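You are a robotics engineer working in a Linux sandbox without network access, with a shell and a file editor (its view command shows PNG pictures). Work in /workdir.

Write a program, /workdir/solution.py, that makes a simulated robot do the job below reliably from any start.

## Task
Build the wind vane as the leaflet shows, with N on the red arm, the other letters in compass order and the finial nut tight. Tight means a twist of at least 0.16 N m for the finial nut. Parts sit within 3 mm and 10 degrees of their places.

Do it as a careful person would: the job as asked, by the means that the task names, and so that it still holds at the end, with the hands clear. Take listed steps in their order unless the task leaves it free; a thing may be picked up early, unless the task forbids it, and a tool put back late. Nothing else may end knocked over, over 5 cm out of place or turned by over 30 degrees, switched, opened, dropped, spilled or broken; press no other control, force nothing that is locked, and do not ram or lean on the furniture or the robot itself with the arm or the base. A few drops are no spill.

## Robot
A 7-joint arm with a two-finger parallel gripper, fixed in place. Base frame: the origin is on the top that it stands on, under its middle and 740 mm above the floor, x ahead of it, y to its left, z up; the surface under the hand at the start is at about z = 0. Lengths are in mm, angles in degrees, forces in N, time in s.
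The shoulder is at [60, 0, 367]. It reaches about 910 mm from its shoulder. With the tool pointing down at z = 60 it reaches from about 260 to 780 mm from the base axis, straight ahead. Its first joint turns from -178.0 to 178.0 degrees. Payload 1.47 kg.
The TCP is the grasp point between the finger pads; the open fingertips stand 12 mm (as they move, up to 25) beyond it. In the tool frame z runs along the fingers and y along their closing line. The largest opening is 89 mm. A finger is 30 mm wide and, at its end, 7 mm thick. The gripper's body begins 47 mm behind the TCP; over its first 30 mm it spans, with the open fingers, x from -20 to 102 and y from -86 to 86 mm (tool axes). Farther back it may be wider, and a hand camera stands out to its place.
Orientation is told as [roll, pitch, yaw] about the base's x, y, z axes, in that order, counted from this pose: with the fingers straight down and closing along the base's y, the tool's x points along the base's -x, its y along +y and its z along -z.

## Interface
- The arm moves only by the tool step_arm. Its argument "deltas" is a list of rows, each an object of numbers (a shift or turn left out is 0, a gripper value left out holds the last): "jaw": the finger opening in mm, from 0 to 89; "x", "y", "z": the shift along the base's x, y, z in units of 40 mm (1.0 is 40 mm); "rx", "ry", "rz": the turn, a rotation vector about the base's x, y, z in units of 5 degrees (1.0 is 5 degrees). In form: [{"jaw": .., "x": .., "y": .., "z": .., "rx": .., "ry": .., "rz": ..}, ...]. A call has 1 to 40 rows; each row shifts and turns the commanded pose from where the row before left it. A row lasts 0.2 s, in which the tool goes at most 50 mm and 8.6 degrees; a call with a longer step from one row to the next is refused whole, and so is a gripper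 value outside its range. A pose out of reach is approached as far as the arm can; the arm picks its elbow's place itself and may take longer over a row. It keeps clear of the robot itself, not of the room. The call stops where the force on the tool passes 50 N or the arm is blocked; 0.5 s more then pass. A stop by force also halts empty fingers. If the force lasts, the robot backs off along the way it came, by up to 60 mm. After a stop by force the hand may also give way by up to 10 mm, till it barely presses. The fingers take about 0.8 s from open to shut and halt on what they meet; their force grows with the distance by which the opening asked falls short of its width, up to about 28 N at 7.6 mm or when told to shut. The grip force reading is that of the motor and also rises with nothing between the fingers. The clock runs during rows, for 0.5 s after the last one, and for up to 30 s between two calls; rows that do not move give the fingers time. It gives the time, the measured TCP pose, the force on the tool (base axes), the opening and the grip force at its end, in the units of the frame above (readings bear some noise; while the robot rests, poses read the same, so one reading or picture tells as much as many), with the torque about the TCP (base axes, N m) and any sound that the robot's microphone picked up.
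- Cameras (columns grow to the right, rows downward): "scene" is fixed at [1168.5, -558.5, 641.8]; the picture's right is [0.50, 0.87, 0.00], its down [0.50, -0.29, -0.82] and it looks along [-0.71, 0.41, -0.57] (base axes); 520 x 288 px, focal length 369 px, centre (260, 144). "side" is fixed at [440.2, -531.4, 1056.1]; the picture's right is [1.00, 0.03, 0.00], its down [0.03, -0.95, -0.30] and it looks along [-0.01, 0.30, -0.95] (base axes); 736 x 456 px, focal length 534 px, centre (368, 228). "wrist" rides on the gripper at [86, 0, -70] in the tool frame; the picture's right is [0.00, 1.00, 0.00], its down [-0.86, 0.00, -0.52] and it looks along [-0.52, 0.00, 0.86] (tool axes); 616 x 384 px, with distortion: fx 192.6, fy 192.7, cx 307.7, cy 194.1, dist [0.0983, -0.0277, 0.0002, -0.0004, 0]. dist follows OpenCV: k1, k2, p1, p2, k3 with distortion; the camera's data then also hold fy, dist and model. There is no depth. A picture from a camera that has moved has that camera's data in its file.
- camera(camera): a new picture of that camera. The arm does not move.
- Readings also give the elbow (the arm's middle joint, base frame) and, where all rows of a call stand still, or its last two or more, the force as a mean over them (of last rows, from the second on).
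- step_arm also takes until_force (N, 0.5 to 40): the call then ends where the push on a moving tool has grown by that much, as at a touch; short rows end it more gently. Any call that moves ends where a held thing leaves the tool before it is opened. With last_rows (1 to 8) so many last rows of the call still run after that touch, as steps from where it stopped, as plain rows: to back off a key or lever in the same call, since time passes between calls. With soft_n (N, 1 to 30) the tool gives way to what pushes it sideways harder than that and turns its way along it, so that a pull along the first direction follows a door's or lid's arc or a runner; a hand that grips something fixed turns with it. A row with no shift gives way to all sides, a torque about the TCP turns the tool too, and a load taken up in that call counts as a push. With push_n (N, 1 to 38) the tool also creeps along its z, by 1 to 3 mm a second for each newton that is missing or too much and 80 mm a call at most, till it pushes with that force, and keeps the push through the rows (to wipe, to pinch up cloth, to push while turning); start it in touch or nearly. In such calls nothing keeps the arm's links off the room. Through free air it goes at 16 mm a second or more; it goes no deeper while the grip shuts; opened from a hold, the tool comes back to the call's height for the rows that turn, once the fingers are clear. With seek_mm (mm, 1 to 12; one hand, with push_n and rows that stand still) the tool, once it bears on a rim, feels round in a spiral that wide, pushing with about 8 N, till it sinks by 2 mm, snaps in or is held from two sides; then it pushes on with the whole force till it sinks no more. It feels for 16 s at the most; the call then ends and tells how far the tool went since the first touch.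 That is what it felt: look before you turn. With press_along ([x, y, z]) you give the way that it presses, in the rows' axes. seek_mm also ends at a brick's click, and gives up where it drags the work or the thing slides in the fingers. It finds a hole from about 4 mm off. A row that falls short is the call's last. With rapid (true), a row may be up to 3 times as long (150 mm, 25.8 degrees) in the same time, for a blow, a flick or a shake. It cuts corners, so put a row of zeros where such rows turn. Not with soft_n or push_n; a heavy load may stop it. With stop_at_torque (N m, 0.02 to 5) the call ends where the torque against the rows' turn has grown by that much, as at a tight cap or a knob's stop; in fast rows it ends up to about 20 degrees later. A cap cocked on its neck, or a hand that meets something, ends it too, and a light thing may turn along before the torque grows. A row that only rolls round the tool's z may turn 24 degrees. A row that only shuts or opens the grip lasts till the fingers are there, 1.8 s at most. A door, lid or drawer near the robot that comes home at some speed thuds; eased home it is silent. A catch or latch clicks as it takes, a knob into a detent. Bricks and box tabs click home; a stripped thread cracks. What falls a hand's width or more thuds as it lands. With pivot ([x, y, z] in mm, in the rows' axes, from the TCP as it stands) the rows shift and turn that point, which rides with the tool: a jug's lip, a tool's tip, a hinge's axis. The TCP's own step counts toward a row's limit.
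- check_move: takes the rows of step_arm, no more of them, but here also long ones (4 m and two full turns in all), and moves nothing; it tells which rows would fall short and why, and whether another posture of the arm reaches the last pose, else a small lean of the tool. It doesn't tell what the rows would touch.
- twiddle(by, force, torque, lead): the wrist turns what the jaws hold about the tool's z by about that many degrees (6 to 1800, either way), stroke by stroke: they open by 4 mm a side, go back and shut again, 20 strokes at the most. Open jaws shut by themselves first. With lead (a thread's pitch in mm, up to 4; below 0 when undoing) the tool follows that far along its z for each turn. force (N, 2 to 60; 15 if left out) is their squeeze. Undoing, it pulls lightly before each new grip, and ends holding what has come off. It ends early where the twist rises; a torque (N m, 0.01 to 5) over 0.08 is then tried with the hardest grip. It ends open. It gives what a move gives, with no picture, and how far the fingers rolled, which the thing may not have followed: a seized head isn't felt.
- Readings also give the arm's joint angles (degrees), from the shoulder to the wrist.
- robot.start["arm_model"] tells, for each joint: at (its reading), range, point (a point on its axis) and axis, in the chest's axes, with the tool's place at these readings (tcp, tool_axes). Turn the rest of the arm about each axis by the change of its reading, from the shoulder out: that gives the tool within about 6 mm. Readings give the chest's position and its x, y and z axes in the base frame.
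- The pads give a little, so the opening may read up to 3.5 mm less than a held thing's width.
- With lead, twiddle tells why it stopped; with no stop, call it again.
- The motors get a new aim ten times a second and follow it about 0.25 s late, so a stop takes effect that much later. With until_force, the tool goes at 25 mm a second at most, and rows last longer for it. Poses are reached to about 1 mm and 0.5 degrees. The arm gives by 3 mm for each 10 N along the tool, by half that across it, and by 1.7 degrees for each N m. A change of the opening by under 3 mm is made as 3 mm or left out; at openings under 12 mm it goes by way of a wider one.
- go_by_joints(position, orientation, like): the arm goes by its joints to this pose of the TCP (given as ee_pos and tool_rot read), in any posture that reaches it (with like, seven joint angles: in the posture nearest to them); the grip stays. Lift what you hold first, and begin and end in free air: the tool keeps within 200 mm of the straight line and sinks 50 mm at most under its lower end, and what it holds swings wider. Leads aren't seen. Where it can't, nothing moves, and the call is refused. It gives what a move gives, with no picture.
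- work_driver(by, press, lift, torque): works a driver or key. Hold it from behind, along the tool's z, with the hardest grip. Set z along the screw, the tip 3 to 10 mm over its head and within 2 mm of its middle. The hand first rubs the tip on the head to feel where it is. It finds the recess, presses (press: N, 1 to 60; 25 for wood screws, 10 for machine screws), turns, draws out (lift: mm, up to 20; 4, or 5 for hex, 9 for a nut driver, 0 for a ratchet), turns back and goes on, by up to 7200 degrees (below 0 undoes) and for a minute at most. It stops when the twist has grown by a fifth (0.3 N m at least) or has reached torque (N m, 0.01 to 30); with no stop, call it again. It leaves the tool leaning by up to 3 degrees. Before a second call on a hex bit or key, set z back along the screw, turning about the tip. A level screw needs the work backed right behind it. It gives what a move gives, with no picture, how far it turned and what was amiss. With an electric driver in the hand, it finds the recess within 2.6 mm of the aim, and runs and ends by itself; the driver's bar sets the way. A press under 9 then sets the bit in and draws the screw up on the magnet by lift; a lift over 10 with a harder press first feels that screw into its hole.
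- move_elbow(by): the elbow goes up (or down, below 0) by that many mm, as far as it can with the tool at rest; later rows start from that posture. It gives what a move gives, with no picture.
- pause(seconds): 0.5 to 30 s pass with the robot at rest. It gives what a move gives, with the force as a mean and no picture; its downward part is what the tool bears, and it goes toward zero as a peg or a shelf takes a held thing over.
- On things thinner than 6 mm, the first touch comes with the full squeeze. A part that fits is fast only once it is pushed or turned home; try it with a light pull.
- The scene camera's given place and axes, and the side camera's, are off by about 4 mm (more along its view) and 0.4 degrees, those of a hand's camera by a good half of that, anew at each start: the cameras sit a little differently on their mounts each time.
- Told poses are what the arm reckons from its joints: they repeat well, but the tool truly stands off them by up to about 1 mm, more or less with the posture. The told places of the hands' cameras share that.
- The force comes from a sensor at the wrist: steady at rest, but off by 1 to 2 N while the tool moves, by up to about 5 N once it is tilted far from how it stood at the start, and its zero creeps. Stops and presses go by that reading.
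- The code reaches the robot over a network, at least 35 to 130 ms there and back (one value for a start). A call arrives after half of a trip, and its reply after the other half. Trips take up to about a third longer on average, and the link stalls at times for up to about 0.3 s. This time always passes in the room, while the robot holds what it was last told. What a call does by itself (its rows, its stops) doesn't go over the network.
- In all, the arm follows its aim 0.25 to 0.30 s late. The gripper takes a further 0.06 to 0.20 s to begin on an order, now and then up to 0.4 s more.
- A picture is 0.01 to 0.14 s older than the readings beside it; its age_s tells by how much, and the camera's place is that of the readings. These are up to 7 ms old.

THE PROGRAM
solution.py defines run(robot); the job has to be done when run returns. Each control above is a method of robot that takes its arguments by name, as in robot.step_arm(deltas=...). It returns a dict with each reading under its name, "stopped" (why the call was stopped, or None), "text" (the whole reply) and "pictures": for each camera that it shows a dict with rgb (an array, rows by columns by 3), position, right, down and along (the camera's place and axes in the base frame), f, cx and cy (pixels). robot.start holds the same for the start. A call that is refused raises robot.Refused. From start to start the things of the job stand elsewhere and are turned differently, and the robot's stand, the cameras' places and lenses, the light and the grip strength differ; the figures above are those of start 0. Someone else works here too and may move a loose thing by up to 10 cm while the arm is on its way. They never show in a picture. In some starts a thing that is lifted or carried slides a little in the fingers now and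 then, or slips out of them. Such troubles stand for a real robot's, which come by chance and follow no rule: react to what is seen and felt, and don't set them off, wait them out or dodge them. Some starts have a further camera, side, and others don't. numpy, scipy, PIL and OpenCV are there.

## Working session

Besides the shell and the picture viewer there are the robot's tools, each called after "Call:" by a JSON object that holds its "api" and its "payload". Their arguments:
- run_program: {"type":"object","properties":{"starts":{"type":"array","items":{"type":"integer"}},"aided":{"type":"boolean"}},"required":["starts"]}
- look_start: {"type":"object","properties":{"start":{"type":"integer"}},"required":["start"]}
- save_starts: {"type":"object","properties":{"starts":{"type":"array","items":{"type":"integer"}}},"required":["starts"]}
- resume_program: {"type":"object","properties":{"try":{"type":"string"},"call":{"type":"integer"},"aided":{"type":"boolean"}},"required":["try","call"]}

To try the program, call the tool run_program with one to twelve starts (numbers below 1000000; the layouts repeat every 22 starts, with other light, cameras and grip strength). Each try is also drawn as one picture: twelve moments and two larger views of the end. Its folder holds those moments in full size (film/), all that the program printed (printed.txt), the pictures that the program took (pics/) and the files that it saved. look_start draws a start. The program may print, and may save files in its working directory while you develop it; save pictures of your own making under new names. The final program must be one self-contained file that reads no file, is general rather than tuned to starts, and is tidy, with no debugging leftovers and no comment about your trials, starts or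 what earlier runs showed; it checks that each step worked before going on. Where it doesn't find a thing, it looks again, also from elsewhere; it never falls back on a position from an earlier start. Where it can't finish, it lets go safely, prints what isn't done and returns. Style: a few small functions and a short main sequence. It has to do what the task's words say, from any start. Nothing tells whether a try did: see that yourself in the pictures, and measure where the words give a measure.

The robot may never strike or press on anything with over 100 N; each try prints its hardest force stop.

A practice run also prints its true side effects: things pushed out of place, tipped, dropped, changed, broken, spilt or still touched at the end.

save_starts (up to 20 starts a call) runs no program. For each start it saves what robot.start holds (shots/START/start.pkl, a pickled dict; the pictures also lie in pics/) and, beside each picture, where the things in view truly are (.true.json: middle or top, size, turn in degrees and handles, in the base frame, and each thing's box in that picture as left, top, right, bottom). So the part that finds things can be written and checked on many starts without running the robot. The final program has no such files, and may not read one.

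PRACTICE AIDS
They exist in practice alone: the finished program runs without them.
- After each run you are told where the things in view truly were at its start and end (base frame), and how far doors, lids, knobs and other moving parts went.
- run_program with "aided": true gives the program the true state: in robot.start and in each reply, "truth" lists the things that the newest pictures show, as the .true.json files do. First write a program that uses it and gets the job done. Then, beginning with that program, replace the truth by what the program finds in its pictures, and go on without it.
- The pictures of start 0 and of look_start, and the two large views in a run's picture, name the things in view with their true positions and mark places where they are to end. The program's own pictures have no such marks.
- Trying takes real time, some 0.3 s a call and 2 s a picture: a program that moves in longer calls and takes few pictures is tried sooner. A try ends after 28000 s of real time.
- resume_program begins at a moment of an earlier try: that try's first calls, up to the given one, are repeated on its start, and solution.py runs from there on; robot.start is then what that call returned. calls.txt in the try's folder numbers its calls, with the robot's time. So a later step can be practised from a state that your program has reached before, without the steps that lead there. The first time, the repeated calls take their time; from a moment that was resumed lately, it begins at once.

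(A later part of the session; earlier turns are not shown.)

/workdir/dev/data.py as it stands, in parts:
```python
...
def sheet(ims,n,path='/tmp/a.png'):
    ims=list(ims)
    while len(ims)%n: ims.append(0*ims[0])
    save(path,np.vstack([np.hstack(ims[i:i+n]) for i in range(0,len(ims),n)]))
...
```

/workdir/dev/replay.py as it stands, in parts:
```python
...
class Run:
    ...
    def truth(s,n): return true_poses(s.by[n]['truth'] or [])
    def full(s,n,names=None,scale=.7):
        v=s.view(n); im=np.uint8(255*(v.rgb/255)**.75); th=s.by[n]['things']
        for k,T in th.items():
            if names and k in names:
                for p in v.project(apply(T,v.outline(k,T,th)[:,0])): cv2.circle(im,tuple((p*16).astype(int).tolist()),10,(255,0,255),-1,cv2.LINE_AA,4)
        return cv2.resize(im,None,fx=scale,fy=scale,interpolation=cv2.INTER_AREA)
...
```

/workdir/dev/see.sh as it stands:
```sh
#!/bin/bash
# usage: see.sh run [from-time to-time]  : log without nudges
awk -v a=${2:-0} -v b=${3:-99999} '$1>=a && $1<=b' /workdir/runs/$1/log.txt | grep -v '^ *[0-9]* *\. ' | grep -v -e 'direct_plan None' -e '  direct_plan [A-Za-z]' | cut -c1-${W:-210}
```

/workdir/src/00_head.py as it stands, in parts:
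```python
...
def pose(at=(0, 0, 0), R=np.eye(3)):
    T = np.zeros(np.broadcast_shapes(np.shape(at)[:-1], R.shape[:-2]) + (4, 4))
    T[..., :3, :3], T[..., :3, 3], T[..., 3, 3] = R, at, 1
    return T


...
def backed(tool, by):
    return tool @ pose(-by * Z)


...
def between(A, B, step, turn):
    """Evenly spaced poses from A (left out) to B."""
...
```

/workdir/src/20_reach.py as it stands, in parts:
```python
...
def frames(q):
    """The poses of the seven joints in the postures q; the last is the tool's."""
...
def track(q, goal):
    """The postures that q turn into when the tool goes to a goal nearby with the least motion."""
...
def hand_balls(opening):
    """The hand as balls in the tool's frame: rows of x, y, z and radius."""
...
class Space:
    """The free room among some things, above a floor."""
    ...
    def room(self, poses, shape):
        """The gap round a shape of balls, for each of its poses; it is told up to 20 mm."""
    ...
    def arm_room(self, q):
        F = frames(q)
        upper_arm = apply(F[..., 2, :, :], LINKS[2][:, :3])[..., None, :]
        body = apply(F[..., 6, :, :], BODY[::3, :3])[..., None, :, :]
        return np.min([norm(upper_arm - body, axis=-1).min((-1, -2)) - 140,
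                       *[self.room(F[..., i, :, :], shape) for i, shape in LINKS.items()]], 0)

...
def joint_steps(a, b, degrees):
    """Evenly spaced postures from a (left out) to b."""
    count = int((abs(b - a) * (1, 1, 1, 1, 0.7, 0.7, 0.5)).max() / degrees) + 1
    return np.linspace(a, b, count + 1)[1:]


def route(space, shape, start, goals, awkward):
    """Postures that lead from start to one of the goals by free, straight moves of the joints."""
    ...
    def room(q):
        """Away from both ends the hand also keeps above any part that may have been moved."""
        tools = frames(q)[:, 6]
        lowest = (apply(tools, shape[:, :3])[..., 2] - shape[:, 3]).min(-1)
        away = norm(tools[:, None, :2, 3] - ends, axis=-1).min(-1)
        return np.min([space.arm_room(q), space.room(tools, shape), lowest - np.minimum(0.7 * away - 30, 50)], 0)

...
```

```bash
cd /workdir; W=170 dev/see.sh 026_start18 | head -270
```

```text
    0  survey
    3   shut 0.0 F [ 0.   0.8 -0.2] lean 0
    9   -> look views[1, 2, 3] 1s
    9   -> search cross 0.88 err[-1.5 -1.   0.4][   0.   -0. -180.] cross 0.88 err[-1.5 -1.   0.4][   0.   -0. -180.] cross 0.87 err[-1.5 -1.   0.4][-0. -0.  0.] 1s
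   20   -> look views[4, 5] 0s
   20   -> search leaflet 0.96 err[2.9 2.3 0.5][0. 0. 0.] 0s
   43   -> look views[6, 7, 8, 9, 10, 11, 12] 2s
   57   -> look views[13, 14, 15, 16] 1s
   57   -> search board 0.90 err[0.9 0.5 0.2][-0.  0. -0.] board 0.90 err[0.9 0.5 0.2][-0.  0. -0.] board 0.88 err[ 0.7  0.5 -0.1][-0. -0. -0.] 2s
   57   -> search rest 0.86 err[ 1.2  0.3 -0.2][ 0. -0.  0.] rest 0.86 err[ 1.2  0.3 -0.1][   0.    0. -180.] rest 0.80 err[-2.8 -3.7 -0.2][0. 0. 0.] 1s
   57   -> search N 0.90 err[0.5 0.2 0. ][-0. -0. -0.] N 0.85 err[0.5 0.2 0. ][ -0.   0. 180.] N 0.08 err[ -93.3 -169.1   -0.1][  0.  -0. 171.] 2s
   57   -> search vane 0.89 err[2.2 1.4 0.5][ 0. -0. -0.] vane 0.85 err[1.9 1.4 0.6][ 0. -1.  0.] vane 0.82 err[2.  1.9 0.4][-1. -2. -0.] 5s
   57   -> search nut 1.01 err[0.3 0.8 0.4]0.0 nut 1.01 err[0.2 0.8 0.4]0.0 nut 1.01 err[0.2 0.8 0.4]0.0 2s
   57   -> search scoop 0.86 err[ 0.9  1.1 -0.8][ 0. -2.  0.] scoop 0.86 err[ 0.9  1.1 -0.8][ 0. -2.  0.] scoop 0.76 err[0.5 0.4 0. ][4. 0. 0.] 6s
   57   -> search S 0.93 err[ 0.7  0.  -0. ][-0. -0.  0.] E 0.88 err[1.  0.1 0.4][-0.  0.  0.] S 0.85 err[ 0.7  0.  -0.1][   0.   -0. -180.] 10s
   57   -> search hub 0.86 err[ 1.4  0.2 -0. ][ 0. -1.] hub 0.86 err[ 1.5  0.1 -0. ][ 0. -0.] hub 0.82 err[1.5 0.1 0. ][  0. -15.] 10s
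   57   -> search cover 0.98 err[0.6 0.6 1.3]0.0 cover 0.98 err[0.6 0.6 1.3]0.0 cover 0.97 err[0.6 0.6 1.3]0.0 3s
   57   -> search bearing 1.01 err[ 0.6 -0.1 -0.1]0.0 bearing 1.01 err[ 0.7 -0.1 -0.1]0.0 bearing 1.00 err[ 0.7 -0.1 -0.2]0.0 2s
   57   discovered board err[0.9 0.5 0.2][-0.  0. -0.] | rest err[ 1.2  0.3 -0.2][ 0. -0.  0.] | nut err[0.3 0.8 0.4]0.0 | N err[0.5 0.2 0. ][-0. -0. -0.] | vane err[2.2 
   57  advance N
   57   inspect N
   99    -> look views[17, 18, 19] 1s
   99    -> search N 1.00 err[0.2 0.4 0.3][-0. -0. -0.] N 0.88 err[0.2 0.4 0.3][ -0.   0. 179.] 0s
   99   -> direct_plan Plan(Hold(w5 c0 skew0) lean 0 at [361.1 276.1  14.4] up [ 0. -0.  1.]) 1s
   99   pick N Hold(w5 c0 skew0)
  108    fit N [20] share 0.58 moved [-0.4 -0.4 -0.5] [-0.2  0.2 -0.1] err[-0.2  0.  -0.2][-0.  0. -0.]
  112    shut 4.8 F [-0.1  0.4  0.2] lean 0
  115   -> pick Hold(w5 c0 skew0) 0s
  115   slide_on N Plan(Hold(w5 c0 skew0) lean 0 at [361.1 276.1  14.4] up [ 0. -0.  1.])
  115    carry N Plan(Hold(w5 c0 skew0) lean 0 at [361.1 276.1  14.4] up [ 0. -0.  1.]) 21.5
  119    fit N [21] share 0.57 moved [ 0.1 -0.5  0.4] [ 0.8  0.2 -0.8] err[-0.7 -0.3  0.5][ 1.  0. -1.]
  119    INHAND N lean 0 camup 0.0 nominal err[-0.8  0.3  0.1][ 0. -0. -0.] used err[-0.7 -0.3  0.5][ 1.  0. -1.] w 4.8
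  119    fit cross [21] share 0.61 moved [-0.2 -0.8  0. ] [-0.  0.  0.] err[ 0.1 -0.8  0.6][-0. -0.  0.]
  121    lower 6
  144    -> lower True 0s
  144    release N Hold(w5 c0 skew0)
  148    confirm N
  156     -> look views[22, 23] 1s
  156     fit cross [22, 23] share 0.63 moved [-0.3  0.6 -0. ] [ 0.1 -0.  -0. ] err[-0.2 -0.2  0.6][ 0. -0.  0.]
  156     fit N [22, 23] share 0.54 moved [0.  0.  0.1] [0.  0.1 1.2] err[-0.4  0.   0.5][0. 0. 0.]
  156  advance E
  156   inspect E
  169    -> look views[24, 25, 26] 1s
  169    -> search E 0.95 err[0.6 0.4 0.5][ 0. -0.  0.] E 0.87 err[0.5 0.6 0.4][ -0.   0. 180.] S 0.81 err[-232.3  198.5    0.1][  -0.   -0. -132.] 1s
  169    fit hub [24, 25, 26] share 0.57 moved [-0.6 -0.2  0.4] [0.6 0.6 1.2] err[ 0.8 -0.   0.4][1. 1.]
  169   -> direct_plan Plan(Hold(w5 c1 skew0) lean 10 at [509.1 276.1  14.7] up [ 0. -0.  1.]) 1s
  169   pick E Hold(w5 c1 skew0)
  176    fit E [27] share 0.67 moved [-0.4  0.  -0.1] [0.3 0.3 0.1] err[0.2 0.4 0.6][0. 0. 0.]
  181    shut 5.2 F [-0.8  0.2  0.1] lean 11
  184   -> pick Hold(w5 c1 skew0) 0s
  184   slide_on E Plan(Hold(w5 c1 skew0) lean 10 at [509.1 276.1  14.7] up [ 0. -0.  1.])
  184    carry E Plan(Hold(w5 c1 skew0) lean 10 at [509.1 276.1  14.7] up [ 0. -0.  1.]) 21.5
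  192    fit E [28] share 0.57 moved [ 0.4 -0.1 -0.1] [0.2 0.6 0.4] err[-0.4 -0.4  0.6][0. 0. 0.]
  192    INHAND E lean 10 camup 0.2 nominal err[-0.8 -0.3  0.7][-0. -0. -0.] used err[-0.4 -0.4  0.6][0. 0. 0.] w 5.2
  192    fit cross [28] share 0.71 moved [-0.6 -0.5 -0.1] [0. 0. 0.] err[-0.8 -0.7  0.5][ 0. -0.  0.]
  194    lower 6
  214    -> lower True 0s
  214    release E Hold(w5 c1 skew0)
  218    confirm E
  225     -> look views[29, 30] 1s
  225     fit cross [29, 30] share 0.63 moved [0.5 0.3 0.3] [-0.1 -0.  -0.1] err[-0.4 -0.4  0.7][-0. -0. -0.]
  225     fit E [29, 30] share 0.66 moved [-0.2  0.2 -0.1] [ 0.3  0.1 -0.2] err[-0.2 -0.   0.7][ 0. -0. -0.]
  225  advance W
  225   inspect W
  239    -> look views[31, 32, 33] 1s
  239    -> search W 0.93 err[0.3 1.1 0.4][-0. -0. -0.] S 0.65 err[124.2  89.1  -0.1][  0.  -0. -16.] S 0.63 err[124.4  89.   -0.2][  0.  -0. 164.] 0s
  239    fit vane [31, 32, 33] share 0.58 moved [-1.6  0.5  0.5] [-0.6 -1.2  0.5] err[0.6 2.  1. ][-1. -1.  0.]
  239   -> direct_plan Plan(Hold(w5 c0 skew0) lean 0 at [360.5 127.3  14.6] up [-0.  0.  1.]) 1s
  239   pick W Hold(w5 c0 skew0)
  244    fit W [34] share 0.68 moved [ 0.1 -0.   0. ] [-0.2 -0.3  0. ] err[0.4 1.1 0.5][-0. -0. -0.]
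  249    shut 4.8 F [-0.4  0.1  0.2] lean 0
  252   -> pick Hold(w5 c0 skew0) 0s
  252   slide_on W Plan(Hold(w5 c0 skew0) lean 0 at [360.5 127.3  14.6] up [-0.  0.  1.])
  252    carry W Plan(Hold(w5 c0 skew0) lean 0 at [360.5 127.3  14.6] up [-0.  0.  1.]) 21.5
  256    fit W [35] share 0.56 moved [-0.  -0.1 -0. ] [ 0.  -0.2  1.1] err[-0.6  1.   0.3][-0. -0.  1.]
  256    INHAND W lean 0 camup 0.0 nominal err[-0.6  1.1  0.3][-0. -0. -0.] used err[-0.6  1.   0.3][-0. -0.  1.] w 4.8
  256    fit cross [35] share 0.68 moved [0.6 0.7 0. ] [0. 0. 0.] err[0.2 0.3 0.8][-0. -0.  0.]
  258    lower 6
  277    -> lower True 0s
  277    release W Hold(w5 c0 skew0)
  281    confirm W
  288     -> look views[36, 37] 1s
  288     fit cross [36, 37] share 0.68 moved [-0.5 -0.2  0.1] [-0.  0.  0.] err[-0.3  0.1  0.9][-0. -0.  0.]
  288     fit W [36, 37] share 0.67 moved [ 0.2 -0.   0. ] [ 0.  -0.1 -1.1] err[-0.2  0.7  0.8][-0. -0. -0.]
  288  advance S
  288   inspect S
  301    -> look views[38, 39, 40] 1s
  301    -> search S 0.97 err[-0.3  0.5  0.2][-0. -0.  0.] S 0.89 err[-0.3  0.5  0.1][   0.   -0. -180.] S 0.89 err[-0.3  0.5  0.1][   0.   -0. -180.] 0s
  301    fit vane [38, 39, 40] share 0.57 moved [0.5 0.1 0.5] [ 0.6  0.5 -0.1] err[1.1 2.1 1.4][ 0. -1. -0.]
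  301   -> direct_plan Plan(Hold(w5 c0 skew0) lean 0 at [509.1 127.8  15.1] up [ 0. -0.  1.]) 1s
  301   pick S Hold(w5 c0 skew0)
  310    fit S [41] share 0.67 moved [ 0.3 -0.2  0.1] [ 0.2  0.2 -0.1] err[-0.   0.3  0.4][ 0.  0. -0.]
  315    shut 5.2 F [-0.6  0.6  0.5] lean 0
  318   -> pick Hold(w5 c0 skew0) 0s
  318   slide_on S Plan(Hold(w5 c0 skew0) lean 0 at [509.1 127.8  15.1] up [ 0. -0.  1.])
  318    carry S Plan(Hold(w5 c0 skew0) lean 0 at [509.1 127.8  15.1] up [ 0. -0.  1.]) 21.5
  323    fit S [42] share 0.41 moved [0.7 0.2 0.6] [ 0.1 -0.7 -0.2] err[0.5 0.6 1. ][-0. -1. -0.]
  323    INHAND S lean 0 camup 0.0 nominal err[-0.2  0.4  0.4][-0. -0.  0.] used err[ 1.9  2.  -1.8][-1.  0. -0.] w 5.2
  323    fit cross [42] share 0.64 moved [-0.1 -0.  -0.3] [ 0. -0.  0.] err[-0.4  0.   0.6][-0. -0.  0.]
  325    lower 6
  353    -> lower True 0s
  353    release S Hold(w5 c0 skew0)
  357    confirm S
  365     -> look views[43, 44] 1s
  365     fit cross [43, 44] share 0.57 moved [ 0.1 -0.3  0.1] [ 0.1  0.1 -0. ] err[-0.4 -0.3  0.7][ 0. -0.  0.]
  365     fit S [43, 44] share 0.65 moved [-0.4  0.   0.6] [-0.3  0.  -0.4] err[-0.5  0.6  0.8][-0. -0. -0.]
  365  advance bearing
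  365   inspect bearing
  379    -> look views[45, 46, 47] 1s
  379    -> search bearing 0.87 err[0.3 0.6 0.2]0.0 bearing 0.87 err[0.3 0.6 0.2]0.0 0s
  379   -> direct_plan Plan(Hold(w26 c12 skew0) lean 0 at [434.7 201.8 143.7] up [0. 0. 1.]) 1s
  379   pick bearing Hold(w26 c12 skew0)
  385    fit bearing [48] share 0.80 moved [ 0.5 -0.4  0.1] [-0.  -0.1  0.2] err[0.8 0.2 0.2]0.0
  390    shut 25.2 F [-0.5  0.9  0.6] lean 0
  393   -> pick Hold(w26 c12 skew0) 0s
  393   fit_bearing bearing Plan(Hold(w26 c12 skew0) lean 0 at [434.7 201.8 143.7] up [0. 0. 1.])
  393    carry bearing Plan(Hold(w26 c12 skew0) lean 0 at [434.7 201.8 143.7] up [0. 0. 1.]) 13
  398    fit bearing [49] share 0.62 moved [ 0.6  0.1 -0.5] [-0.3  1.1 -0.1] err[-0.6 -0.1  0.1]1.0
  398    INHAND bearing lean 0 camup 0.0 nominal err[-1.2 -0.2  0.6]0.0 used err[-0.6 -0.1  0.1]1.0 w 25.2
  398    fit cross [49] share 0.60 moved [ 0.5 -0.2 -0.1] [-0.  -0.  -0.1] err[ 0.1 -0.4  0.7][ 0. -0. -0.]
  400    press 3.5 0.5
  413    press 3.5 0.0
  416    press 3.5 0.0
  420    press 14 0
  431    release bearing Hold(w26 c12 skew0)
  435    press_bearing
  441     press 41
  500     press 41
  555    -> press_bearing True 2s
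  555    confirm bearing
  562     -> look views[50, 51] 1s
  562     fit cross [50, 51] share 0.66 moved [0.1 0.2 0.1] [-0.1 -0.  -0. ] err[ 0.2 -0.3  0.7][-0. -0. -0.]
  562     fit bearing [50, 51] share 0.70 moved [ 0.5  0.1 -0.6] [ 0.2 -0.   0.6] err[ 0.7 -0.2  0.1]0.0
  562  advance hub
  562   inspect hub
  572    -> look views[52, 53, 54] 1s
  572    -> search hub 0.88 err[ 1.  -0.4 -0.1][0. 0.] hub 0.88 err[ 1.  -0.4 -0.1][0. 1.] hub 0.80 err[ 1.1 -0.4 -0.1][ 0. 16.] 1s
  572   -> direct_plan Plan(Hold(w54 c33 skew0) lean 40 at [435.2 201.7  60.7] up [0. 0. 1.]) 1s
  572   pick hub Hold(w54 c33 skew0)
  580    fit hub [55] share 0.59 moved [-0.3  0.1 -0.8] [-0.6 -0.3  0.4] err[ 0.7 -0.3 -0.9][1. 1.]
  585    shut 54.0 F [-1.1  0.4  1.4] lean 39
  588   -> pick Hold(w54 c33 skew0) 0s
  588   slide_on hub Plan(Hold(w54 c33 skew0) lean 40 at [435.2 201.7  60.7] up [0. 0. 1.])
  588    carry hub Plan(Hold(w54 c33 skew0) lean 40 at [435.2 201.7  60.7] up [0. 0. 1.]) 96
  592    fit hub [56] share 0.58 moved [0.3 0.5 0. ] [ 0.5  2.  -0.6] err[ 0.3 -0.1 -0.8][2. 0.]
  592    INHAND hub lean 40 camup 0.6 nominal err[ 0.  -0.6 -0.9][0. 1.] used err[ 0.3 -0.1 -0.8][2. 0.] w 54.0
  592    fit cross [56] share 0.63 moved [-0.3  0.3  0. ] [-0.  -0.   0.1] err[-0.1  0.   0.8][-0. -0.  0.]
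  595    lower 6
  643    -> lower True 0s
  643    release hub Hold(w54 c33 skew0)
  646    confirm hub
  652     -> look views[57, 58] 1s
  652     fit cross [57, 58] share 0.63 moved [ 0.6 -0.4  0.1] [ 0.1 -0.  -0. ] err[ 0.4 -0.4  0.9][-0. -0. -0.]
  652     spin hub [ 0.   0.1 -1.1] err[ 0.9 -0.3  0.3][ 0. -1.] yaw on cross -121
  652     fit hub [57, 58] share 0.57 moved [ 0.   0.  -0.1] [ 0.   0.2 -0.1] err[ 1.  -0.3  0.2][ 0. -1.]
  652  advance scoop 1
  652   inspect scoop 1
  670    -> look views[59, 60, 61] 3s
  670    -> search scoop 0.89 err[ 0.6  1.2 -0.6][-1. -2. -0.] scoop 0.64 err[ 1.8  2.2 -2.3][ 16. -11.   0.] scoop 0.58 err[0.7 0.2 4.8][-26.  11.   4.] 1s
  670    fit scoop 2 [59, 60, 61] share 0.61 moved [-0.5 -0.5 -0.2] [-1.   0.4 -1. ] err[ 0.  -0.1 -0.2][ 3.  1. -1.]
  670   -> direct_plan Plan(Hold(w36 c46 skew0) lean 72 at [448.4 188.7  68.1] up [-0. -0.  1.]) 2s
  670   pick scoop 1 Hold(w36 c46 skew0)
  676    fit scoop 1 [62] share 0.66 moved [-0.4 -0.1 -0.6] [-1.2  2.1 -0.3] err[ 0.2  1.2 -1.3][-1.  0. -0.]
  682    shut 33.6 F [-0.8  0.7  1.5] lean 18
  685   -> pick Hold(w36 c46 skew0) 0s
  685   slide_on scoop 1 Plan(Hold(w36 c46 skew0) lean 72 at [448.4 188.7  68.1] up [-0. -0.  1.])
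  685    carry scoop 1 Plan(Hold(w36 c46 skew0) lean 72 at [448.4 188.7  68.1] up [-0. -0.  1.]) 21.5
  691    fit scoop 1 [63] share 0.44 moved [ 0.2 -0.3  0.6] [0.  0.2 1.2] err[ 0.   1.  -0.1][0. 1. 1.]
  691    INHAND scoop 1 lean 72 camup -0.9 nominal err[-0.2  1.3 -0.7][ 0.  0. -0.] used err[ 0.   1.  -0.1][0. 1. 1.] w 33.6
  691    fit cross [63] share 0.56 moved [-1.   0.2 -0.4] [-0.1  0.1  0.5] err[-0.5 -0.2  0.5][-0.  0.  1.]
  691    fit hub [63] share 0.53 moved [0.3 1.2 0.4] [ 0.1 -0.3  1.4] err[0.3 1.1 0.2][0. 1.]
  693    lower 6
  714    -> lower True 0s
  714    release scoop 1 Hold(w36 c46 skew0)
  718    confirm scoop 1
  731     -> look views[64, 65] 1s
  731     fit cross [64, 65] share 0.34 moved [-0.8  2.1  0.6] [ 0.1  0.  -0.4] err[-6.3 -6.1  1.2][-0.  0.  0.]
  731     follow_cross
  748      -> look views[66, 67, 68] 1s
  748      -> search cross 0.78 err[0.3 0.1 0.2][ 0. -0.  0.] cross 0.78 err[0.3 0.1 0.2][ 0. -0.  0.] 0s
  748     spin hub [-0.1 -0.1  0.1] err[-0.   0.6  0.2][0. 0.] yaw on cross -120
  748     fit scoop 1 [64, 65] share 0.64 moved [ 0.2  0.4 -1.6] [3.7 2.2 0.8] err[0.5 1.2 0.9][4. 2. 1.]
  748  advance scoop 2
  748   inspect scoop 2
  766    -> look views[69, 70, 71] 2s
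  766    -> search scoop 0.86 err[-0.1  0.3 -1. ][ 1.  2. -0.] scoop 0.58 err[0.4 1.7 1.4][21. -8.  1.] scoop 0.51 err[-2.3 -2.3 -2.2][-31.  25.  -2.] 1s
  766    fit scoop 3 [69, 70, 71] share 0.26 moved [-0.7  0.2 -1.3] [-1.9  0.2 -0.1] err[ 6.2 -8.1  4.3][-119.  -96.  -14.]
  766    -> search scoop 0.85 err[ 1.   1.1 -1.3][-3.  0.  0.] scoop 0.85 err[ 0.9  1.1 -1.2][-2.  1.  0.] scoop 0.52 err[ 2.2 -1.7 -0.7][-19. -12.  -2.] 1s
  766    fit vane [69, 70, 71] share 0.57 moved [-0.6 -1.1 -1.5] [0.6 0.6 0.3] err[ 0.5  1.  -0. ][ 1. -0.  0.]
  766   staging_plan scoop 2
  766    -> direct_plan Plan(Hold(w36 c31 skew0) lean 60 at [422.6 205.9  68.1] up [-0. -0.  1.]) 1s
  766   -> staging_plan Plan(Hold(w14 c4 skew0) lean 0 at [358.1 417.7  12.1] up [ 0. -1.  0.]) 3s
  766   pick scoop 2 Hold(w14 c4 skew0)
  774    fit scoop 2 [72] share 0.73 moved [ 0.2  0.2 -0.3] [-0.3 -0.9  0.2] err[ 0.2  0.6 -0.9][ 2. -0. -0.]
  778    shut 13.6 F [-0.7  1.1  1. ] lean 3
  781   -> pick Hold(w14 c4 skew0) 0s
  781   set_down scoop 2 Plan(Hold(w14 c4 skew0) lean 0 at [358.1 417.7  12.1] up [ 0. -1.  0.])
  781    carry scoop 2 Plan(Hold(w14 c4 skew0) lean 0 at [358.1 417.7  12.1] up [ 0. -1.  0.]) 20
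  785    fit scoop 2 [73] share 0.59 moved [-0.2  0.  -0.1] [ 0.2  0.6 -0.4] err[-0.5  0.8 -1.1][ 2.  0. -1.]
  785    INHAND scoop 2 lean 0 camup -0.0 nominal err[-0.3  0.8 -1. ][ 2. -0. -0.] used err[-0.5  0.8 -1.1][ 2.  0. -1.] w 13.6
  786    lower 10
  796    -> lower True 0s
  796    release scoop 2 Hold(w14 c4 skew0)
  800  advance scoop 2
  800   inspect scoop 2
  813    -> look views[74, 75, 76] 1s
  813    -> search scoop 0.81 err[-0.2  0.3 -0.9][ 2.  2. -0.] scoop 0.74 err[-0.1  0.4 -0.6][ 3. -3. -0.] scoop 0.48 err[-1.9  1.3  7.2][ 15. -80.   8.] 1s
  813   -> direct_plan Plan(Hold(w36 c34 skew0) lean 60 at [422.6 205.9  68.1] up [-0. -0.  1.]) 1s
  813   pick scoop 2 Hold(w36 c34 skew0)
  818    fit scoop 2 [77] share 0.64 moved [-1.7  0.4 -0.7] [ 0.1 -2.2 -0.2] err[-1.9  0.8 -1.7][ 2. -1. -0.]
  823    shut 35.6 F [-0.9  1.6  1.3] lean 29
  826   -> pick Hold(w36 c34 skew0) 0s
  826   slide_on scoop 2 Plan(Hold(w36 c34 skew0) lean 60 at [422.6 205.9  68.1] up [-0. -0.  1.])
  826    carry scoop 2 Plan(Hold(w36 c34 skew0) lean 60 at [422.6 205.9  68.1] up [-0. -0.  1.]) 21.5
  831    fit scoop 2 [78] share 0.59 moved [-0.2  0.4 -0.3] [ 0.6  1.3 -0.2] err[ 0.7 -0.8 -0.5][0. 1. 1.]
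  831    INHAND scoop 2 lean 60 camup 0.9 nominal err[ 0.9 -1.2 -0.2][-0. -0.  1.] used err[ 0.7 -0.8 -0.5][0. 1. 1.] w 35.6
  831    fit cross [78] share 0.53 moved [-0.1  0.2 -0.6] [ 0.  -0.   0.1] err[ 0.1  0.3 -0.4][ 0. -0.  0.]
  831    fit hub [78] share 0.53 moved [0.4 0.1 0.1] [-0.   0.1 -0.2] err[ 0.3  0.9 -0.3][0. 0.]
  833    lower 6
  851    -> lower True 0s
  851    release scoop 2 Hold(w36 c34 skew0)
  855    confirm scoop 2
  867     -> look views[79, 80] 1s
  867     fit cross [79, 80] share 0.64 moved [-0.5 -0.3  1.1] [-0.  -0.  -0.1] err[-0.3 -0.   0.8][-0. -0.  0.]
  867     spin hub [ 0.   0.1 -1.6] err[0.7 0.2 0.4][ 0. -0.] yaw on cross -121
  867     fit scoop 2 [79, 80] share 0.67 moved [-0.1 -0.7 -2.3] [ 1.2 -4.3  1.5] err[ 0.6 -0.2  0.3][ 1. -4.  1.]
  867  advance scoop 3
  867   inspect scoop 3
  884    -> look views[81, 82, 83] 2s
  884    -> search scoop 0.86 err[ 0.5  0.1 -0.9][-2.  1. -0.] scoop 0.85 err[ 0.5  0.2 -0.9][-2.  1. -0.] scoop 0.85 err[ 0.5  0.2 -0.8][-1.  2. -0.] 1s
  884   staging_plan scoop 3
  884    -> direct_plan Plan(Hold(w36 c36 skew0) lean 51 at [444.8 227.5  68.4] up [ 0. -0.  1.]) 1s
  884   -> staging_plan Plan(Hold(w14 c7 skew0) lean 0 at [406.8 404.9  12.1] up [ 0. -1.  0.]) 2s
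  884   pick scoop 3 Hold(w14 c7 skew0)
  890    fit scoop 3 [84] share 0.71 moved [0.1 0.1 0. ] [ 1.5 -0.2 -0.5] err[ 0.7  0.2 -1. ][-1.  0. -1.]
  895    shut 13.6 F [-0.8  1.2  1.5] lean 4
  898   -> pick Hold(w14 c7 skew0) 0s
  898   set_down scoop 3 Plan(Hold(w14 c7 skew0) lean 0 at [406.8 404.9  12.1] up [ 0. -1.  0.])
  898    carry scoop 3 Plan(Hold(w14 c7 skew0) lean 0 at [406.8 404.9  12.1] up [ 0. -1.  0.]) 20
  903    fit scoop 3 [85] share 0.63 moved [ 0.5 -0.   0.3] [-0.4 -0.4 -0.3] err[-0.4  0.8 -0.8][180.  -0.   1.]
  903    INHAND scoop 3 lean 0 camup -0.0 nominal err[-0.9  0.8 -1. ][-180.   -0.   -0.] used err[-0.4  0.8 -0.8][180.  -0.   1.] w 13.6
  904    lower 10
  912    -> lower True 0s
  912    release scoop 3 Hold(w14 c7 skew0)
  916  advance scoop 3
  916   inspect scoop 3
  928    -> look views[86, 87, 88] 1s
  928    -> search scoop 0.86 err[ 0.1  0.3 -0.6][ 1. -2.  0.] scoop 0.58 err[-0.7  0.5  1.1][-17.  -6.  -2.] scoop 0.53 err[-0.6  9.3  7. ][166.  38. -22.] 1s
  928   staging_plan scoop 3
  928    -> direct_plan Plan(Hold(w36 c32 skew0) lean 40 at [444.8 227.5  68.4] up [ 0. -0.  1.]) 0s
  928   -> staging_plan Plan(Hold(w14 c3 skew0) lean 0 at [369.1 -66.2  12.1] up [ 0. -1.  0.]) 3s
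  928   pick scoop 3 Hold(w14 c3 skew0)
  940    fit scoop 3 [89] share 0.68 moved [ 0.  -0.   0.4] [-1.2  0.6 -0.2] err[ 0.1  0.3 -0.2][-1. -1. -0.]
  944    shut 13.6 F [-1.   1.2  1.4] lean 3
  948   -> pick Hold(w14 c3 skew0) 0s
  948   set_down scoop 3 Plan(Hold(w14 c3 skew0) lean 0 at [369.1 -66.2  12.1] up [ 0. -1.  0.])
  948    carry scoop 3 Plan(Hold(w14 c3 skew0) lean 0 at [369.1 -66.2  12.1] up [ 0. -1.  0.]) 20
  955    fit scoop 3 [90] share 0.64 moved [ 1.1  0.  -0.6] [ 0.6  0.1 -0.5] err[-0.2  0.8 -0.8][-155.   91.    1.]
  955    INHAND scoop 3 lean 0 camup 0.0 nominal err[-1.2  0.8 -0.2][156. -90.  -0.] used err[-0.2  0.8 -0.8][-155.   91.    1.] w 13.6
  956    lower 10
  965    -> lower True 0s
  965    release scoop 3 Hold(w14 c3 skew0)
  969  advance scoop 3
  969   inspect scoop 3
  981    -> look views[91, 92, 93] 1s
  981    -> search scoop 0.87 err[ 0.4  0.4 -1.4][-1.  2.  0.] scoop 0.66 err[ 0.3  0.4 -0.3][10. -1. -1.] scoop 0.53 err[0.1 1.1 4.1][ 47. -12.   2.] 1s
  981   -> direct_plan Plan(Hold(w36 c30 skew0) lean 50 at [444.8 227.5  68.4] up [ 0. -0.  1.]) 0s
  981   pick scoop 3 Hold(w36 c30 skew0)
  987    fit scoop 3 [94] share 0.64 moved [ 0.2 -0.6  0.4] [-0.1 -1.2 -0.2] err[ 0.6 -0.2 -1. ][-1.  1. -0.]
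  992    shut 36.0 F [-0.8  1.5  1.1] lean 42
```

```bash
cd /workdir; W=190 dev/see.sh 026_start18 992 | head -120; cat /tmp/c5.py
```

```text
  992    shut 36.0 F [-0.8  1.5  1.1] lean 42
  996   -> pick Hold(w36 c30 skew0) 0s
  996   slide_on scoop 3 Plan(Hold(w36 c30 skew0) lean 50 at [444.8 227.5  68.4] up [ 0. -0.  1.])
  996    carry scoop 3 Plan(Hold(w36 c30 skew0) lean 50 at [444.8 227.5  68.4] up [ 0. -0.  1.]) 21.5
 1003    fit scoop 3 [95] share 0.67 moved [-0.   0.3 -0.4] [-0.3  1.1  0.5] err[-1.6  0.  -0.6][-0.  1.  0.]
 1003    INHAND scoop 3 lean 50 camup -0.8 nominal err[-1.6 -0.3 -0.1][-0. -0. -0.] used err[-1.6  0.  -0.6][-0.  1.  0.] w 36.0
 1003    fit cross [95] share 0.53 moved [-0.3 -0.3 -0.8] [ 0.1 -0.1  0.1] err[-0.6 -0.3 -0. ][ 0. -0.  0.]
 1003    fit hub [95] share 0.58 moved [-0.6 -0.2  0.5] [-0.  -0.2 -0.8] err[-0.2 -0.2  0.1][ 0. -1.]
 1005    lower 6
 1026    -> lower True 0s
 1026    release scoop 3 Hold(w36 c30 skew0)
 1029    confirm scoop 3
 1041     -> look views[96, 97] 1s
 1041     fit cross [96, 97] share 0.60 moved [ 0.6 -0.3  0.2] [0.1 0.  0. ] err[-0.1 -0.6  0.1][ 0. -0.  0.]
 1041     spin hub [ 0.2 -0.  -1.2] err[ 0.2  0.  -0.2][ 1. -0.] yaw on cross -123
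 1041     fit scoop 3 [96, 97] share 0.60 moved [-0.7  0.6 -2.9] [-5.8  1.1  1.7] err[-0.5  0.7 -0.5][-5.  1.  1.]
 1041  advance cover
 1041   inspect cover
 1056    -> look views[98, 99, 100] 1s
 1056    -> search cover 1.01 err[0.4 0.2 0.6]0.0 cover 1.01 err[0.4 0.2 0.6]0.0 cover 1.00 err[0.4 0.2 0.6]0.0 0s
 1056   -> direct_plan Plan(Hold(w19 c14 skew0) lean 30 at [439.9 209.4  82.1] up [0. 0. 1.]) 4s
 1056   pick cover Hold(w19 c14 skew0)
 1065    fit cover [101] share 0.74 moved [ 0.   0.1 -0. ] [-0.1  0.3 -0.3] err[0.4 0.3 0.6]0.0
 1069    shut 19.6 F [-1.   1.3  1.1] lean 30
 1072   -> pick Hold(w19 c14 skew0) 0s
 1072   slide_on cover Plan(Hold(w19 c14 skew0) lean 30 at [439.9 209.4  82.1] up [0. 0. 1.])
 1072    carry cover Plan(Hold(w19 c14 skew0) lean 30 at [439.9 209.4  82.1] up [0. 0. 1.]) 74
 1080    fit cover [102] share 0.41 moved [0.7 0.2 0.2] [ 0.6 -0.2 -0. ] err[0.7 0.1 0.8]1.0
 1080    INHAND cover lean 30 camup 0.5 nominal err[ 0.  -0.2  0.7]0.0 used err[ 0.  -0.2  0.7]0.0 w 19.6
 1080    fit cross [102] share 0.58 moved [0.4 0.2 0.1] [-0.   0.  -0.1] err[ 0.3 -0.4  0.2][ 0. -0.  0.]
 1083    lower 6
 1134    -> lower True 0s
 1134    release cover Hold(w19 c14 skew0)
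 1138    confirm cover
 1150     -> look views[103, 104] 1s
 1150     fit cross [103, 104] share 0.59 moved [-0.4  0.6  0.3] [-0.1 -0.1 -0. ] err[-0.1  0.1  0.5][ 0. -0.  0.]
 1150     spin hub [-0.1  0.  -0.2] err[0.2 0.6 1. ][ 0. -1.] yaw on cross -124
 1150     fit cover [103, 104] share 0.62 moved [ 0.2 -0.2  1.5] [-0.2 -0.1  0.8] err[0.  0.9 1.2]0.0
 1150  advance vane
 1150   inspect vane
 1163    -> look views[105, 106, 107] 1s
 1163    -> search vane 0.90 err[1.5 1.5 0.2][ 0. -0. -0.] vane 0.54 err[  4.8   0.7 -11.5][-0.  0. -0.] vane 0.48 err[ 13.    9.1 -11.4][  -0.   -0. -179.] 0s
 1163   -> direct_plan Plan(Hold(w20 c4 skew0) lean 0 at [439.7 210.1 112.5] up [ 0. -0.  1.]) 1s
 1163   pick vane Hold(w20 c4 skew0)
 1170    fit vane [108] share 0.58 moved [-0.8 -0.5 -0.2] [ 0.9 -0.9  0. ] err[ 0.8  1.  -0. ][ 1. -1. -0.]
 1175    shut 20.0 F [-1.   1.3  0.9] lean 2
 1178   -> pick Hold(w20 c4 skew0) 0s
 1178   slide_on vane Plan(Hold(w20 c4 skew0) lean 0 at [439.7 210.1 112.5] up [ 0. -0.  1.])
 1178    carry vane Plan(Hold(w20 c4 skew0) lean 0 at [439.7 210.1 112.5] up [ 0. -0.  1.]) 44
 1180    fit vane [109] share 0.52 moved [ 0.3  0.  -0.2] [-0.2  0.  -0.2] err[ 1.   0.5 -0.7][ 1. -2.  0.]
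 1180    INHAND vane lean 0 camup 0.0 nominal err[ 0.8  0.5 -0.5][ 1. -2.  0.] used err[ 1.   0.5 -0.7][ 1. -2.  0.] w 20.0
 1180    fit cross [109] share 0.59 moved [-0.6 -0.4 -0.2] [ 0.   0.1 -0. ] err[-0.7 -0.2  0.2][ 0. -0.  0.]
 1182    lower 6
 1217    -> lower True 0s
 1217    release vane Hold(w20 c4 skew0)
 1220    confirm vane
 1228     -> look views[110, 111] 1s
 1228     fit cross [110, 111] share 0.58 moved [0.9 0.2 0. ] [-0.  -0.   0.1] err[ 0.2 -0.   0.3][ 0. -0.  0.]
 1228     spin hub [-0.1  0.1 -0.6] err[0.4 0.3 1.4][ 0. -1.] yaw on cross -124
 1228     spin vane [ 0.5 -0.1 -0. ] err[1.5 1.5 0.3][ 1. -0.  0.] yaw on cross -0
 1228     fit vane [110, 111] share 0.62 moved [-0. -0.  0.] [0.1 0.1 0. ] err[1.5 1.5 0.3][ 1. -0.  0.]
 1228  advance nut
 1228   inspect nut
 1249    -> look views[112, 113, 114] 1s
 1249    -> search nut 1.04 err[-0.4 -0.2  0.4]0.0 nut 1.04 err[-0.4 -0.2  0.4]0.0 nut 1.04 err[-0.4 -0.2  0.4]0.0 0s
 1249   -> direct_plan Plan(Hold(w28 c4 skew0) lean 0 at [440.  209.8 143.3] up [-0. -0.  1.]) 1s
 1249   pick nut Hold(w28 c4 skew0)
 1253    fit nut [115] share 0.76 moved [-0.  -0.1 -0.1] [ 0.1 -0.1 -0.2] err[-0.4 -0.2  0.3]0.0
 1257    shut 27.2 F [-0.6  0.9  1.2] lean 0
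 1260   -> pick Hold(w28 c4 skew0) 0s
 1260   screw_on_nut nut Plan(Hold(w28 c4 skew0) lean 0 at [440.  209.8 143.3] up [-0. -0.  1.])
 1260    carry nut Plan(Hold(w28 c4 skew0) lean 0 at [440.  209.8 143.3] up [-0. -0.  1.]) 13
 1265    fit nut [116] share 0.50 moved [-0.1 -0.5  0.3] [ 0.3 -0.8  0. ] err[-0.4 -0.6  0.5]1.0
 1265    INHAND nut lean 0 camup 0.0 nominal err[-0.3 -0.1  0.2]0.0 used err[-0.4 -0.6  0.5]1.0 w 27.2
 1265    fit cross [116] share 0.59 moved [-0.6 -0.5 -0. ] [-0.  -0.  -0.1] err[-0.4 -0.5  0.3][ 0. -0.  0.]
 1267    lower 1.2
 1279    -> lower True 0s
 1342    twiddle 1080.0 [439.7 209.4 168.2] [-0.9  1.   1.4]
 1403    twiddle 920.0 [439.9 210.4 165.5] [-0.8  1.   1. ]
 1427    STOP the twist at the wrist rose to the torque asked for [438.7 209.5 164.5] [-0.6  1.   0.9] 42.0
 1427    twiddle 133.0 [438.7 209.5 164.5] [-0.6  1.   0.9]
 1427    release nut Hold(w28 c4 skew0)
 1431    confirm nut
 1443     -> look views[117, 118] 1s
 1443     fit cross [117, 118] share 0.61 moved [ 0.2  0.3 -0. ] [-0.1  0.   0. ] err[ 0.8 -0.3  0.2][ 0. -0.  0.]
 1443     spin hub [-0.   0.  -0.6] err[0.9 0.2 1.4][ 0. -2.] yaw on cross -125
 1443     spin vane [ 0.1 -0.1  0.3] err[2.1 1.2 0. ][ 1. -0.  0.] yaw on cross 0
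 1443     fit nut [117, 118] share 0.66 moved [0.2 0.1 0.3] [-0.5  0.1 -0. ] err[ 0.7 -0.2  0.8]0.0
 1443  END cpu 145
exec(open('/workdir/dev/replay.py').read())
def warp(q,d,full):
    F=frames(q); W=pose()
    for i in range(7):
        tw=d[6*i:6*i+6]
        W=W@F[i]@pose(tw[:3],turn_matrix(tw[3:]))@inverse(F[i])
    return W
def calib(views, objs, things, sig, w0=9, n=20):
    told=[v.told for v in views]; k=len(objs); twist=np.zeros(48+6*k); starts=[things[o] for o in objs]; Ts=list(starts)
    s=np.zeros((7,6))+1e-5
    for i in range(7): s[i,3:]=sig[1]; s[i,5-i%2]=sig[0]; s[i,:3]=sig[2]
    stiffness = np.diag(np.power([3, 3, 6, 0.4, 0.4, 0.4, *s.ravel(), *[10, 10, 0.3, 0.05, 0.05, 5]*k], -2.))
    for v in views: v.camera=v.told
    for width in np.geomspace(w0, 1.1, n):
        normal, pull = stiffness.copy(), -stiffness @ twist
        for view in views:
          for j,name in enumerate(objs):
            T=Ts[j]
            found, C = view.match(view.outline(name, T, things), T, width), view.camera
            if not len(found.miss): continue
            J=np.zeros((len(found.miss),len(twist)))
            J[:,:48]=np.hstack([-levers(found.points, found.pull, A[:3, 3]) @ np.kron(np.eye(2), A[:3, :3]) for A in [C,*frames(view.q)]])
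            J[:,48+6*j:54+6*j]=levers(found.points, found.pull, middle_of(name, T))
            weight = found.weight * found.support / (4 * width ** 2)
            normal, pull = normal + J.T * weight @ J, pull + J.T * weight @ found.miss
        twist += np.linalg.solve(normal, pull)
        Ts=[twisted(S, twist[48+6*j:54+6*j], middle_of(o,S)) for j,(o,S) in enumerate(zip(objs,starts))]; error=pose(twist[:3], turn_matrix(twist[3:6]))
        for view in views: view.camera = warp(view.q,twist[6:48],0) @ view.told @ error
    return twist, Ts
def load(name,extra=0):
    R=Run(name)
    first=[x for x in R.states if not x['n']][0]; N=max(x['n'] for x in R.states if x['n'] and x['clock']<=first['clock'])+extra
    R.error=pose(); views=[R.view(n) for n in range(1,N+1)]
    for v in views: v.told=v.camera; v.q=R.by[v.n]['joints']; v.centre=v.centre-.75
    th={}
    for n in range(1,N+1): th.update(R.truth(n))
    return R,views,dict(first['things']),th
if __name__=='__main__':
  for name in sys.argv[1:]:
    R,views,things,th=load(name); print(name)
    for sig in ((1e-5,1e-5,1e-5),(.2,1e-5,1e-5),(1e-5,1e-5,1),(.2,.1,.5)):
        t,(U,)=calib(views,['cross'],things,sig)
        print(' ',t[:3],t[3:6],'dq',np.array([t[6+6*i+5-i%2] for i in range(7)]),'cross err',U[:3,3]-th['cross'][:3,3],'share %.3f'%fit(views,'cross',U,things,[.01]*6,1.2)[1])
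```

```bash
cd /workdir; awk '$1>=691 && $1<=732' runs/026_start18/log.txt | cut -c1-150; grep -n -E ' (71[0-9]|72[0-9]|73[01])(\.[0-9]+)? ' runs/026_start18/calls.txt | cut -c1-220 | head -30; ls runs/026_start18 runs/026_start18/film
```

```text
  691    fit scoop 1 [63] share 0.44 moved [ 0.2 -0.3  0.6] [0.  0.2 1.2] err[ 0.   1.  -0.1][0. 1. 1.]
  691    INHAND scoop 1 lean 72 camup -0.9 nominal err[-0.2  1.3 -0.7][ 0.  0. -0.] used err[ 0.   1.  -0.1][0. 1. 1.] w 33.6
  691    fit cross [63] share 0.56 moved [-1.   0.2 -0.4] [-0.1  0.1  0.5] err[-0.5 -0.2  0.5][-0.  0.  1.]
  691    fit hub [63] share 0.53 moved [0.3 1.2 0.4] [ 0.1 -0.3  1.4] err[0.3 1.1 0.2][0. 1.]
  693    . 0.0 [466.6 135.3 103.4] F [-0.8  0.8  0.9] 33.6
  693    lower 6
  695     . [-0.7 -0.  -1.9] [465.9 134.9 101.4] F [-0.7  0.6  0.7] 33.6
  696     . [-0.2  0.2 -0.9] [465.8 134.8 101.3] F [-0.5  0.4  1.2] 33.6
  698     . [-0.1  0.3 -0.9] [465.4 136.  100.3] F [-1.   0.4  0.8] 33.6
  699     . [ 0.2 -0.5 -0.9] [465.7 134.9  99.3] F [-0.9  0.3  0.7] 33.6
  700     . [-0.  -0.1 -0.9] [465.7 134.8  98.3] F [-1.   0.   0.9] 33.6
  702     . [-0.  -0.1 -0.9] [465.7 134.8  98.3] F [-1.   0.1  0.8] 33.6
  703     . [-0.  -0.1 -0.9] [465.4 135.2  97. ] F [-1.8  0.4  1.2] 33.6
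  705     . [-0.1 -0.1 -0.9] [465.1 134.6  96.2] F [-1.7  0.8  1.1] 33.6
  706     . [-0.1  0.  -0.9] [464.9 134.4  95.1] F [-1.4  0.6  1.1] 33.6
  707     . [-0.1 -0.  -0.9] [464.8 134.6  93.8] F [-0.8  0.7  1.1] 33.6
  709     . [ 0.  -0.  -3.8] [465.1 134.5  90.7] F [-1.1  0.9  0.9] 33.6
  710     . [-0.   0.  -0.9] [464.9 134.5  89.7] F [-1.  0.  1.] 33.6
  712     . [-0.  -0.1 -0.9] [464.9 134.5  89.7] F [-0.9  0.1  1. ] 33.6
  713     . [-0.  -0.1 -0.9] [465.  134.6  88.5] F [-1.1  0.3  1.1] 33.6
  714     . [-0.  -0.1 -0.9] [465.  134.7  87.7] F [-1.1  0.6  1.4] 33.6
  714    -> lower True 0s
  714    release scoop 1 Hold(w36 c46 skew0)
  718    confirm scoop 1
  731     -> look views[64, 65] 1s
  731     fit cross [64, 65] share 0.34 moved [-0.8  2.1  0.6] [ 0.1  0.  -0.4] err[-6.3 -6.1  1.2][-0.  0.  0.]
  731     follow_cross
462:462 710.2 s step_arm
463:463 711.6 s step_arm
464:464 713.0 s step_arm
465:465 714.5 s step_arm
466:466 715.6 s step_arm
467:467 718.1 s step_arm
468:468 720.2 s go_by_joints
469:469 722.0 s go_by_joints
470:470 723.7 s go_by_joints
471:471 723.8 s camera
472:472 726.2 s go_by_joints
473:473 728.5 s go_by_joints
474:474 730.9 s go_by_joints
475:475 730.9 s camera
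runs/026_start18:
calls.txt
film
film.png
log.txt
pics
printed.txt
solution.py
states.pkl

runs/026_start18/film:
00_0s.png
01_36s.png
02_115s.png
03_163s.png
04_228s.png
05_353s.png
06_488s.png
07_744s.png
08_871s.png
09_1020s.png
10_1256s.png
11_1443s.png
```

```bash
cd /workdir; cat > /tmp/a1.py <<'E'
exec(open('/workdir/dev/replay.py').read())
R=Run('026_start18')
for n in (63,64,65,66):
    t=R.truth(n); print(n,R.by[n]['joints'],R.by[n]['tool'][:3,3], t.get('cross',pose())[:3,3])
sheet([R.full(n,['cross'],.55) for n in (63,64,65,66)],2)
E
OMP_NUM_THREADS=1 python /tmp/a1.py
```

```text
63 [-69.7  54.9  55.9 145.  111.6  30.9   7.8] [464.5 132.7 110. ] [435. 202.   0.]
64 [ -35.    28.2   65.6  128.2  -48.9   52.  -102.8] [472.9 183.7 169.1] [440. 210.   0.]
65 [-44.8  13.4  61.4 140.8   7.9  25.6 111.4] [472.6 164.7 175.6] [440. 210.   0.]
66 [ 11.7  33.8  51.7  93.2 -40.2  92.7 -51.7] [425.1 335.8 270.9] [440. 210.   0.]
```

View /tmp/a.png

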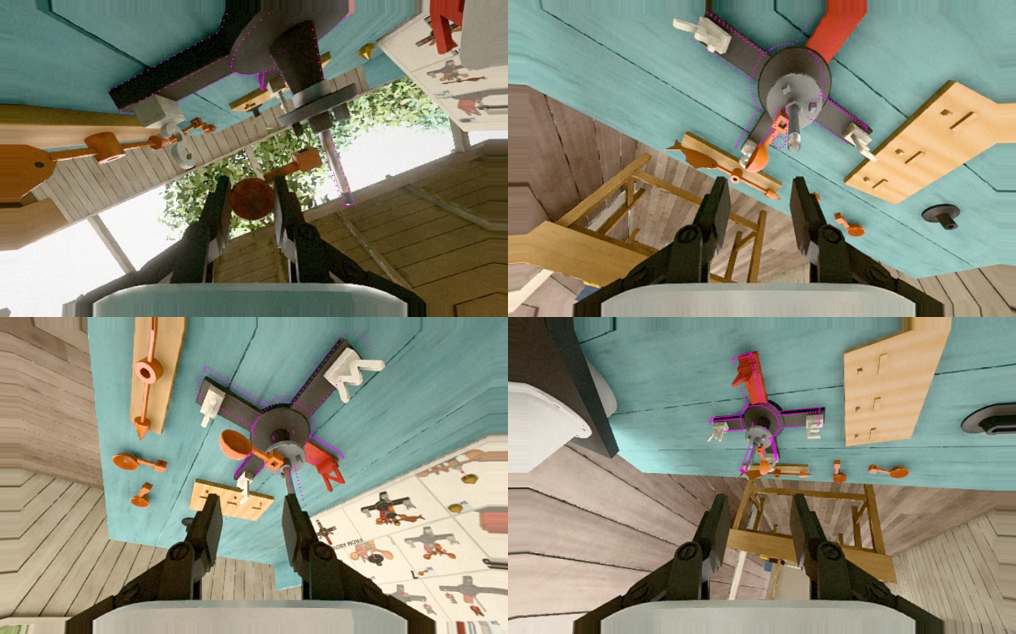

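```bash
cd /workdir; cat > /tmp/a1.py <<'E'
exec(open('/workdir/dev/replay.py').read())
R=Run('026_start18')
st=R.by[63]; tool=st['tool'].copy(); print(tool.round(2))
th=R.by[64]['things']; q=st['joints'][None]
tool[:3,3]=465,134.7,87.7
for g in between(st['tool'],tool,10,10): q=track(q,g)
def near(tool,q,op=48):
    out=[]
    for k,T in th.items():
        sp=Space({k:T},-99); r=sp.room(tool,hand_balls(op)); a=sp.arm_room(q)
        if min(r,a)<15: out.append('%s %.1f/%.1f'%(k,r,a))
    return out
for g in [tool]+between(tool,backed(tool,45),10,10):
    q=track(q,g); print(g[:3,3],near(g,q[0]))
sp=Space(th,40)
for rep in range(2):
  nodes=route(sp,hand_balls(48),q[0],R.by[64]['joints'][None],np.zeros(1)); print(nodes)
  for a,b in zip(nodes,nodes[1:]):
    for x in joint_steps(a,b,3):
        n=near(frames(x)[6],x)
        if n: print(frames(x)[6][:3,3],n)
E
OMP_NUM_THREADS=1 python /tmp/a1.py
```

```text
[[ -0.52  -0.63   0.58 464.5 ]
 [  0.04   0.66   0.75 132.7 ]
 [ -0.86   0.41  -0.32 110.  ]
 [  0.     0.     0.     1.  ]]
[465.  134.7  87.7] ['cross 9.4/20.0', 'W 8.1/20.0', 'S 7.8/20.0', 'scoop 1 6.1/20.0']
[459.79 127.93  90.54] ['W 13.8/20.0', 'S 11.1/20.0', 'scoop 1 9.2/20.0']
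[454.58 121.16  93.38] []
[449.37 114.39  96.21] []
[444.17 107.63  99.05] []
[438.96 100.86 101.89] []
[[ -76.03   53.13   53.35  148.63  102.13   32.5    11.75]
 [ -35.     28.2    65.6   128.2   -48.9    52.   -102.8 ]]
[441.29 128.26 120.37] ['scoop 1 14.1/20.0']
[440.21 135.27 124.34] ['scoop 1 9.6/20.0']
[438.52 142.18 127.96] ['scoop 1 11.6/20.0']
[426.72 167.26 138.5 ] ['cross 9.0/20.0']
[422.87 172.54 140.08] ['cross 4.4/20.0']
[418.82 177.31 141.24] ['cross 2.2/20.0']
[414.67 181.52 142.  ] ['cross 3.3/20.0']
[410.52 185.14 142.36] ['cross 7.6/20.0']
[406.46 188.15 142.37] ['cross 14.0/20.0']
[389.85 193.6  137.4 ] ['cross 14.6/20.0']
[389.22 192.69 136.29] ['cross 12.9/20.0']
[389.41 191.4  135.3 ] ['cross 10.7/20.0']
[390.48 189.83 134.49] ['cross 8.2/20.0']
[392.45 188.04 133.95] ['cross 6.2/20.0']
[395.38 186.15 133.77] ['cross 3.6/20.0']
[399.26 184.24 134.02] ['cross 0.9/20.0']
[404.1  182.43 134.8 ] ['cross -1.9/20.0']
[409.88 180.83 136.17] ['cross -6.0/20.0']
[416.58 179.54 138.23] ['cross -3.2/20.0']
[424.14 178.69 141.05] ['cross -1.5/20.0']
[432.5  178.36 144.69] ['cross -0.3/20.0']
[441.59 178.68 149.22] ['cross 4.6/20.0']
[451.3  179.75 154.7 ] ['cross 11.4/20.0']
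[[ -76.03   53.13   53.35  148.63  102.13   32.5    11.75]
 [ -35.     28.2    65.6   128.2   -48.9    52.   -102.8 ]]
[441.29 128.26 120.37] ['scoop 1 14.1/20.0']
[440.21 135.27 124.34] ['scoop 1 9.6/20.0']
[438.52 142.18 127.96] ['scoop 1 11.6/20.0']
[426.72 167.26 138.5 ] ['cross 9.0/20.0']
[422.87 172.54 140.08] ['cross 4.4/20.0']
[418.82 177.31 141.24] ['cross 2.2/20.0']
[414.67 181.52 142.  ] ['cross 3.3/20.0']
[410.52 185.14 142.36] ['cross 7.6/20.0']
[406.46 188.15 142.37] ['cross 14.0/20.0']
[389.85 193.6  137.4 ] ['cross 14.6/20.0']
[389.22 192.69 136.29] ['cross 12.9/20.0']
[389.41 191.4  135.3 ] ['cross 10.7/20.0']
[390.48 189.83 134.49] ['cross 8.2/20.0']
[392.45 188.04 133.95] ['cross 6.2/20.0']
[395.38 186.15 133.77] ['cross 3.6/20.0']
[399.26 184.24 134.02] ['cross 0.9/20.0']
[404.1  182.43 134.8 ] ['cross -1.9/20.0']
[409.88 180.83 136.17] ['cross -6.0/20.0']
[416.58 179.54 138.23] ['cross -3.2/20.0']
[424.14 178.69 141.05] ['cross -1.5/20.0']
[432.5  178.36 144.69] ['cross -0.3/20.0']
[441.59 178.68 149.22] ['cross 4.6/20.0']
[451.3  179.75 154.7 ] ['cross 11.4/20.0']
```

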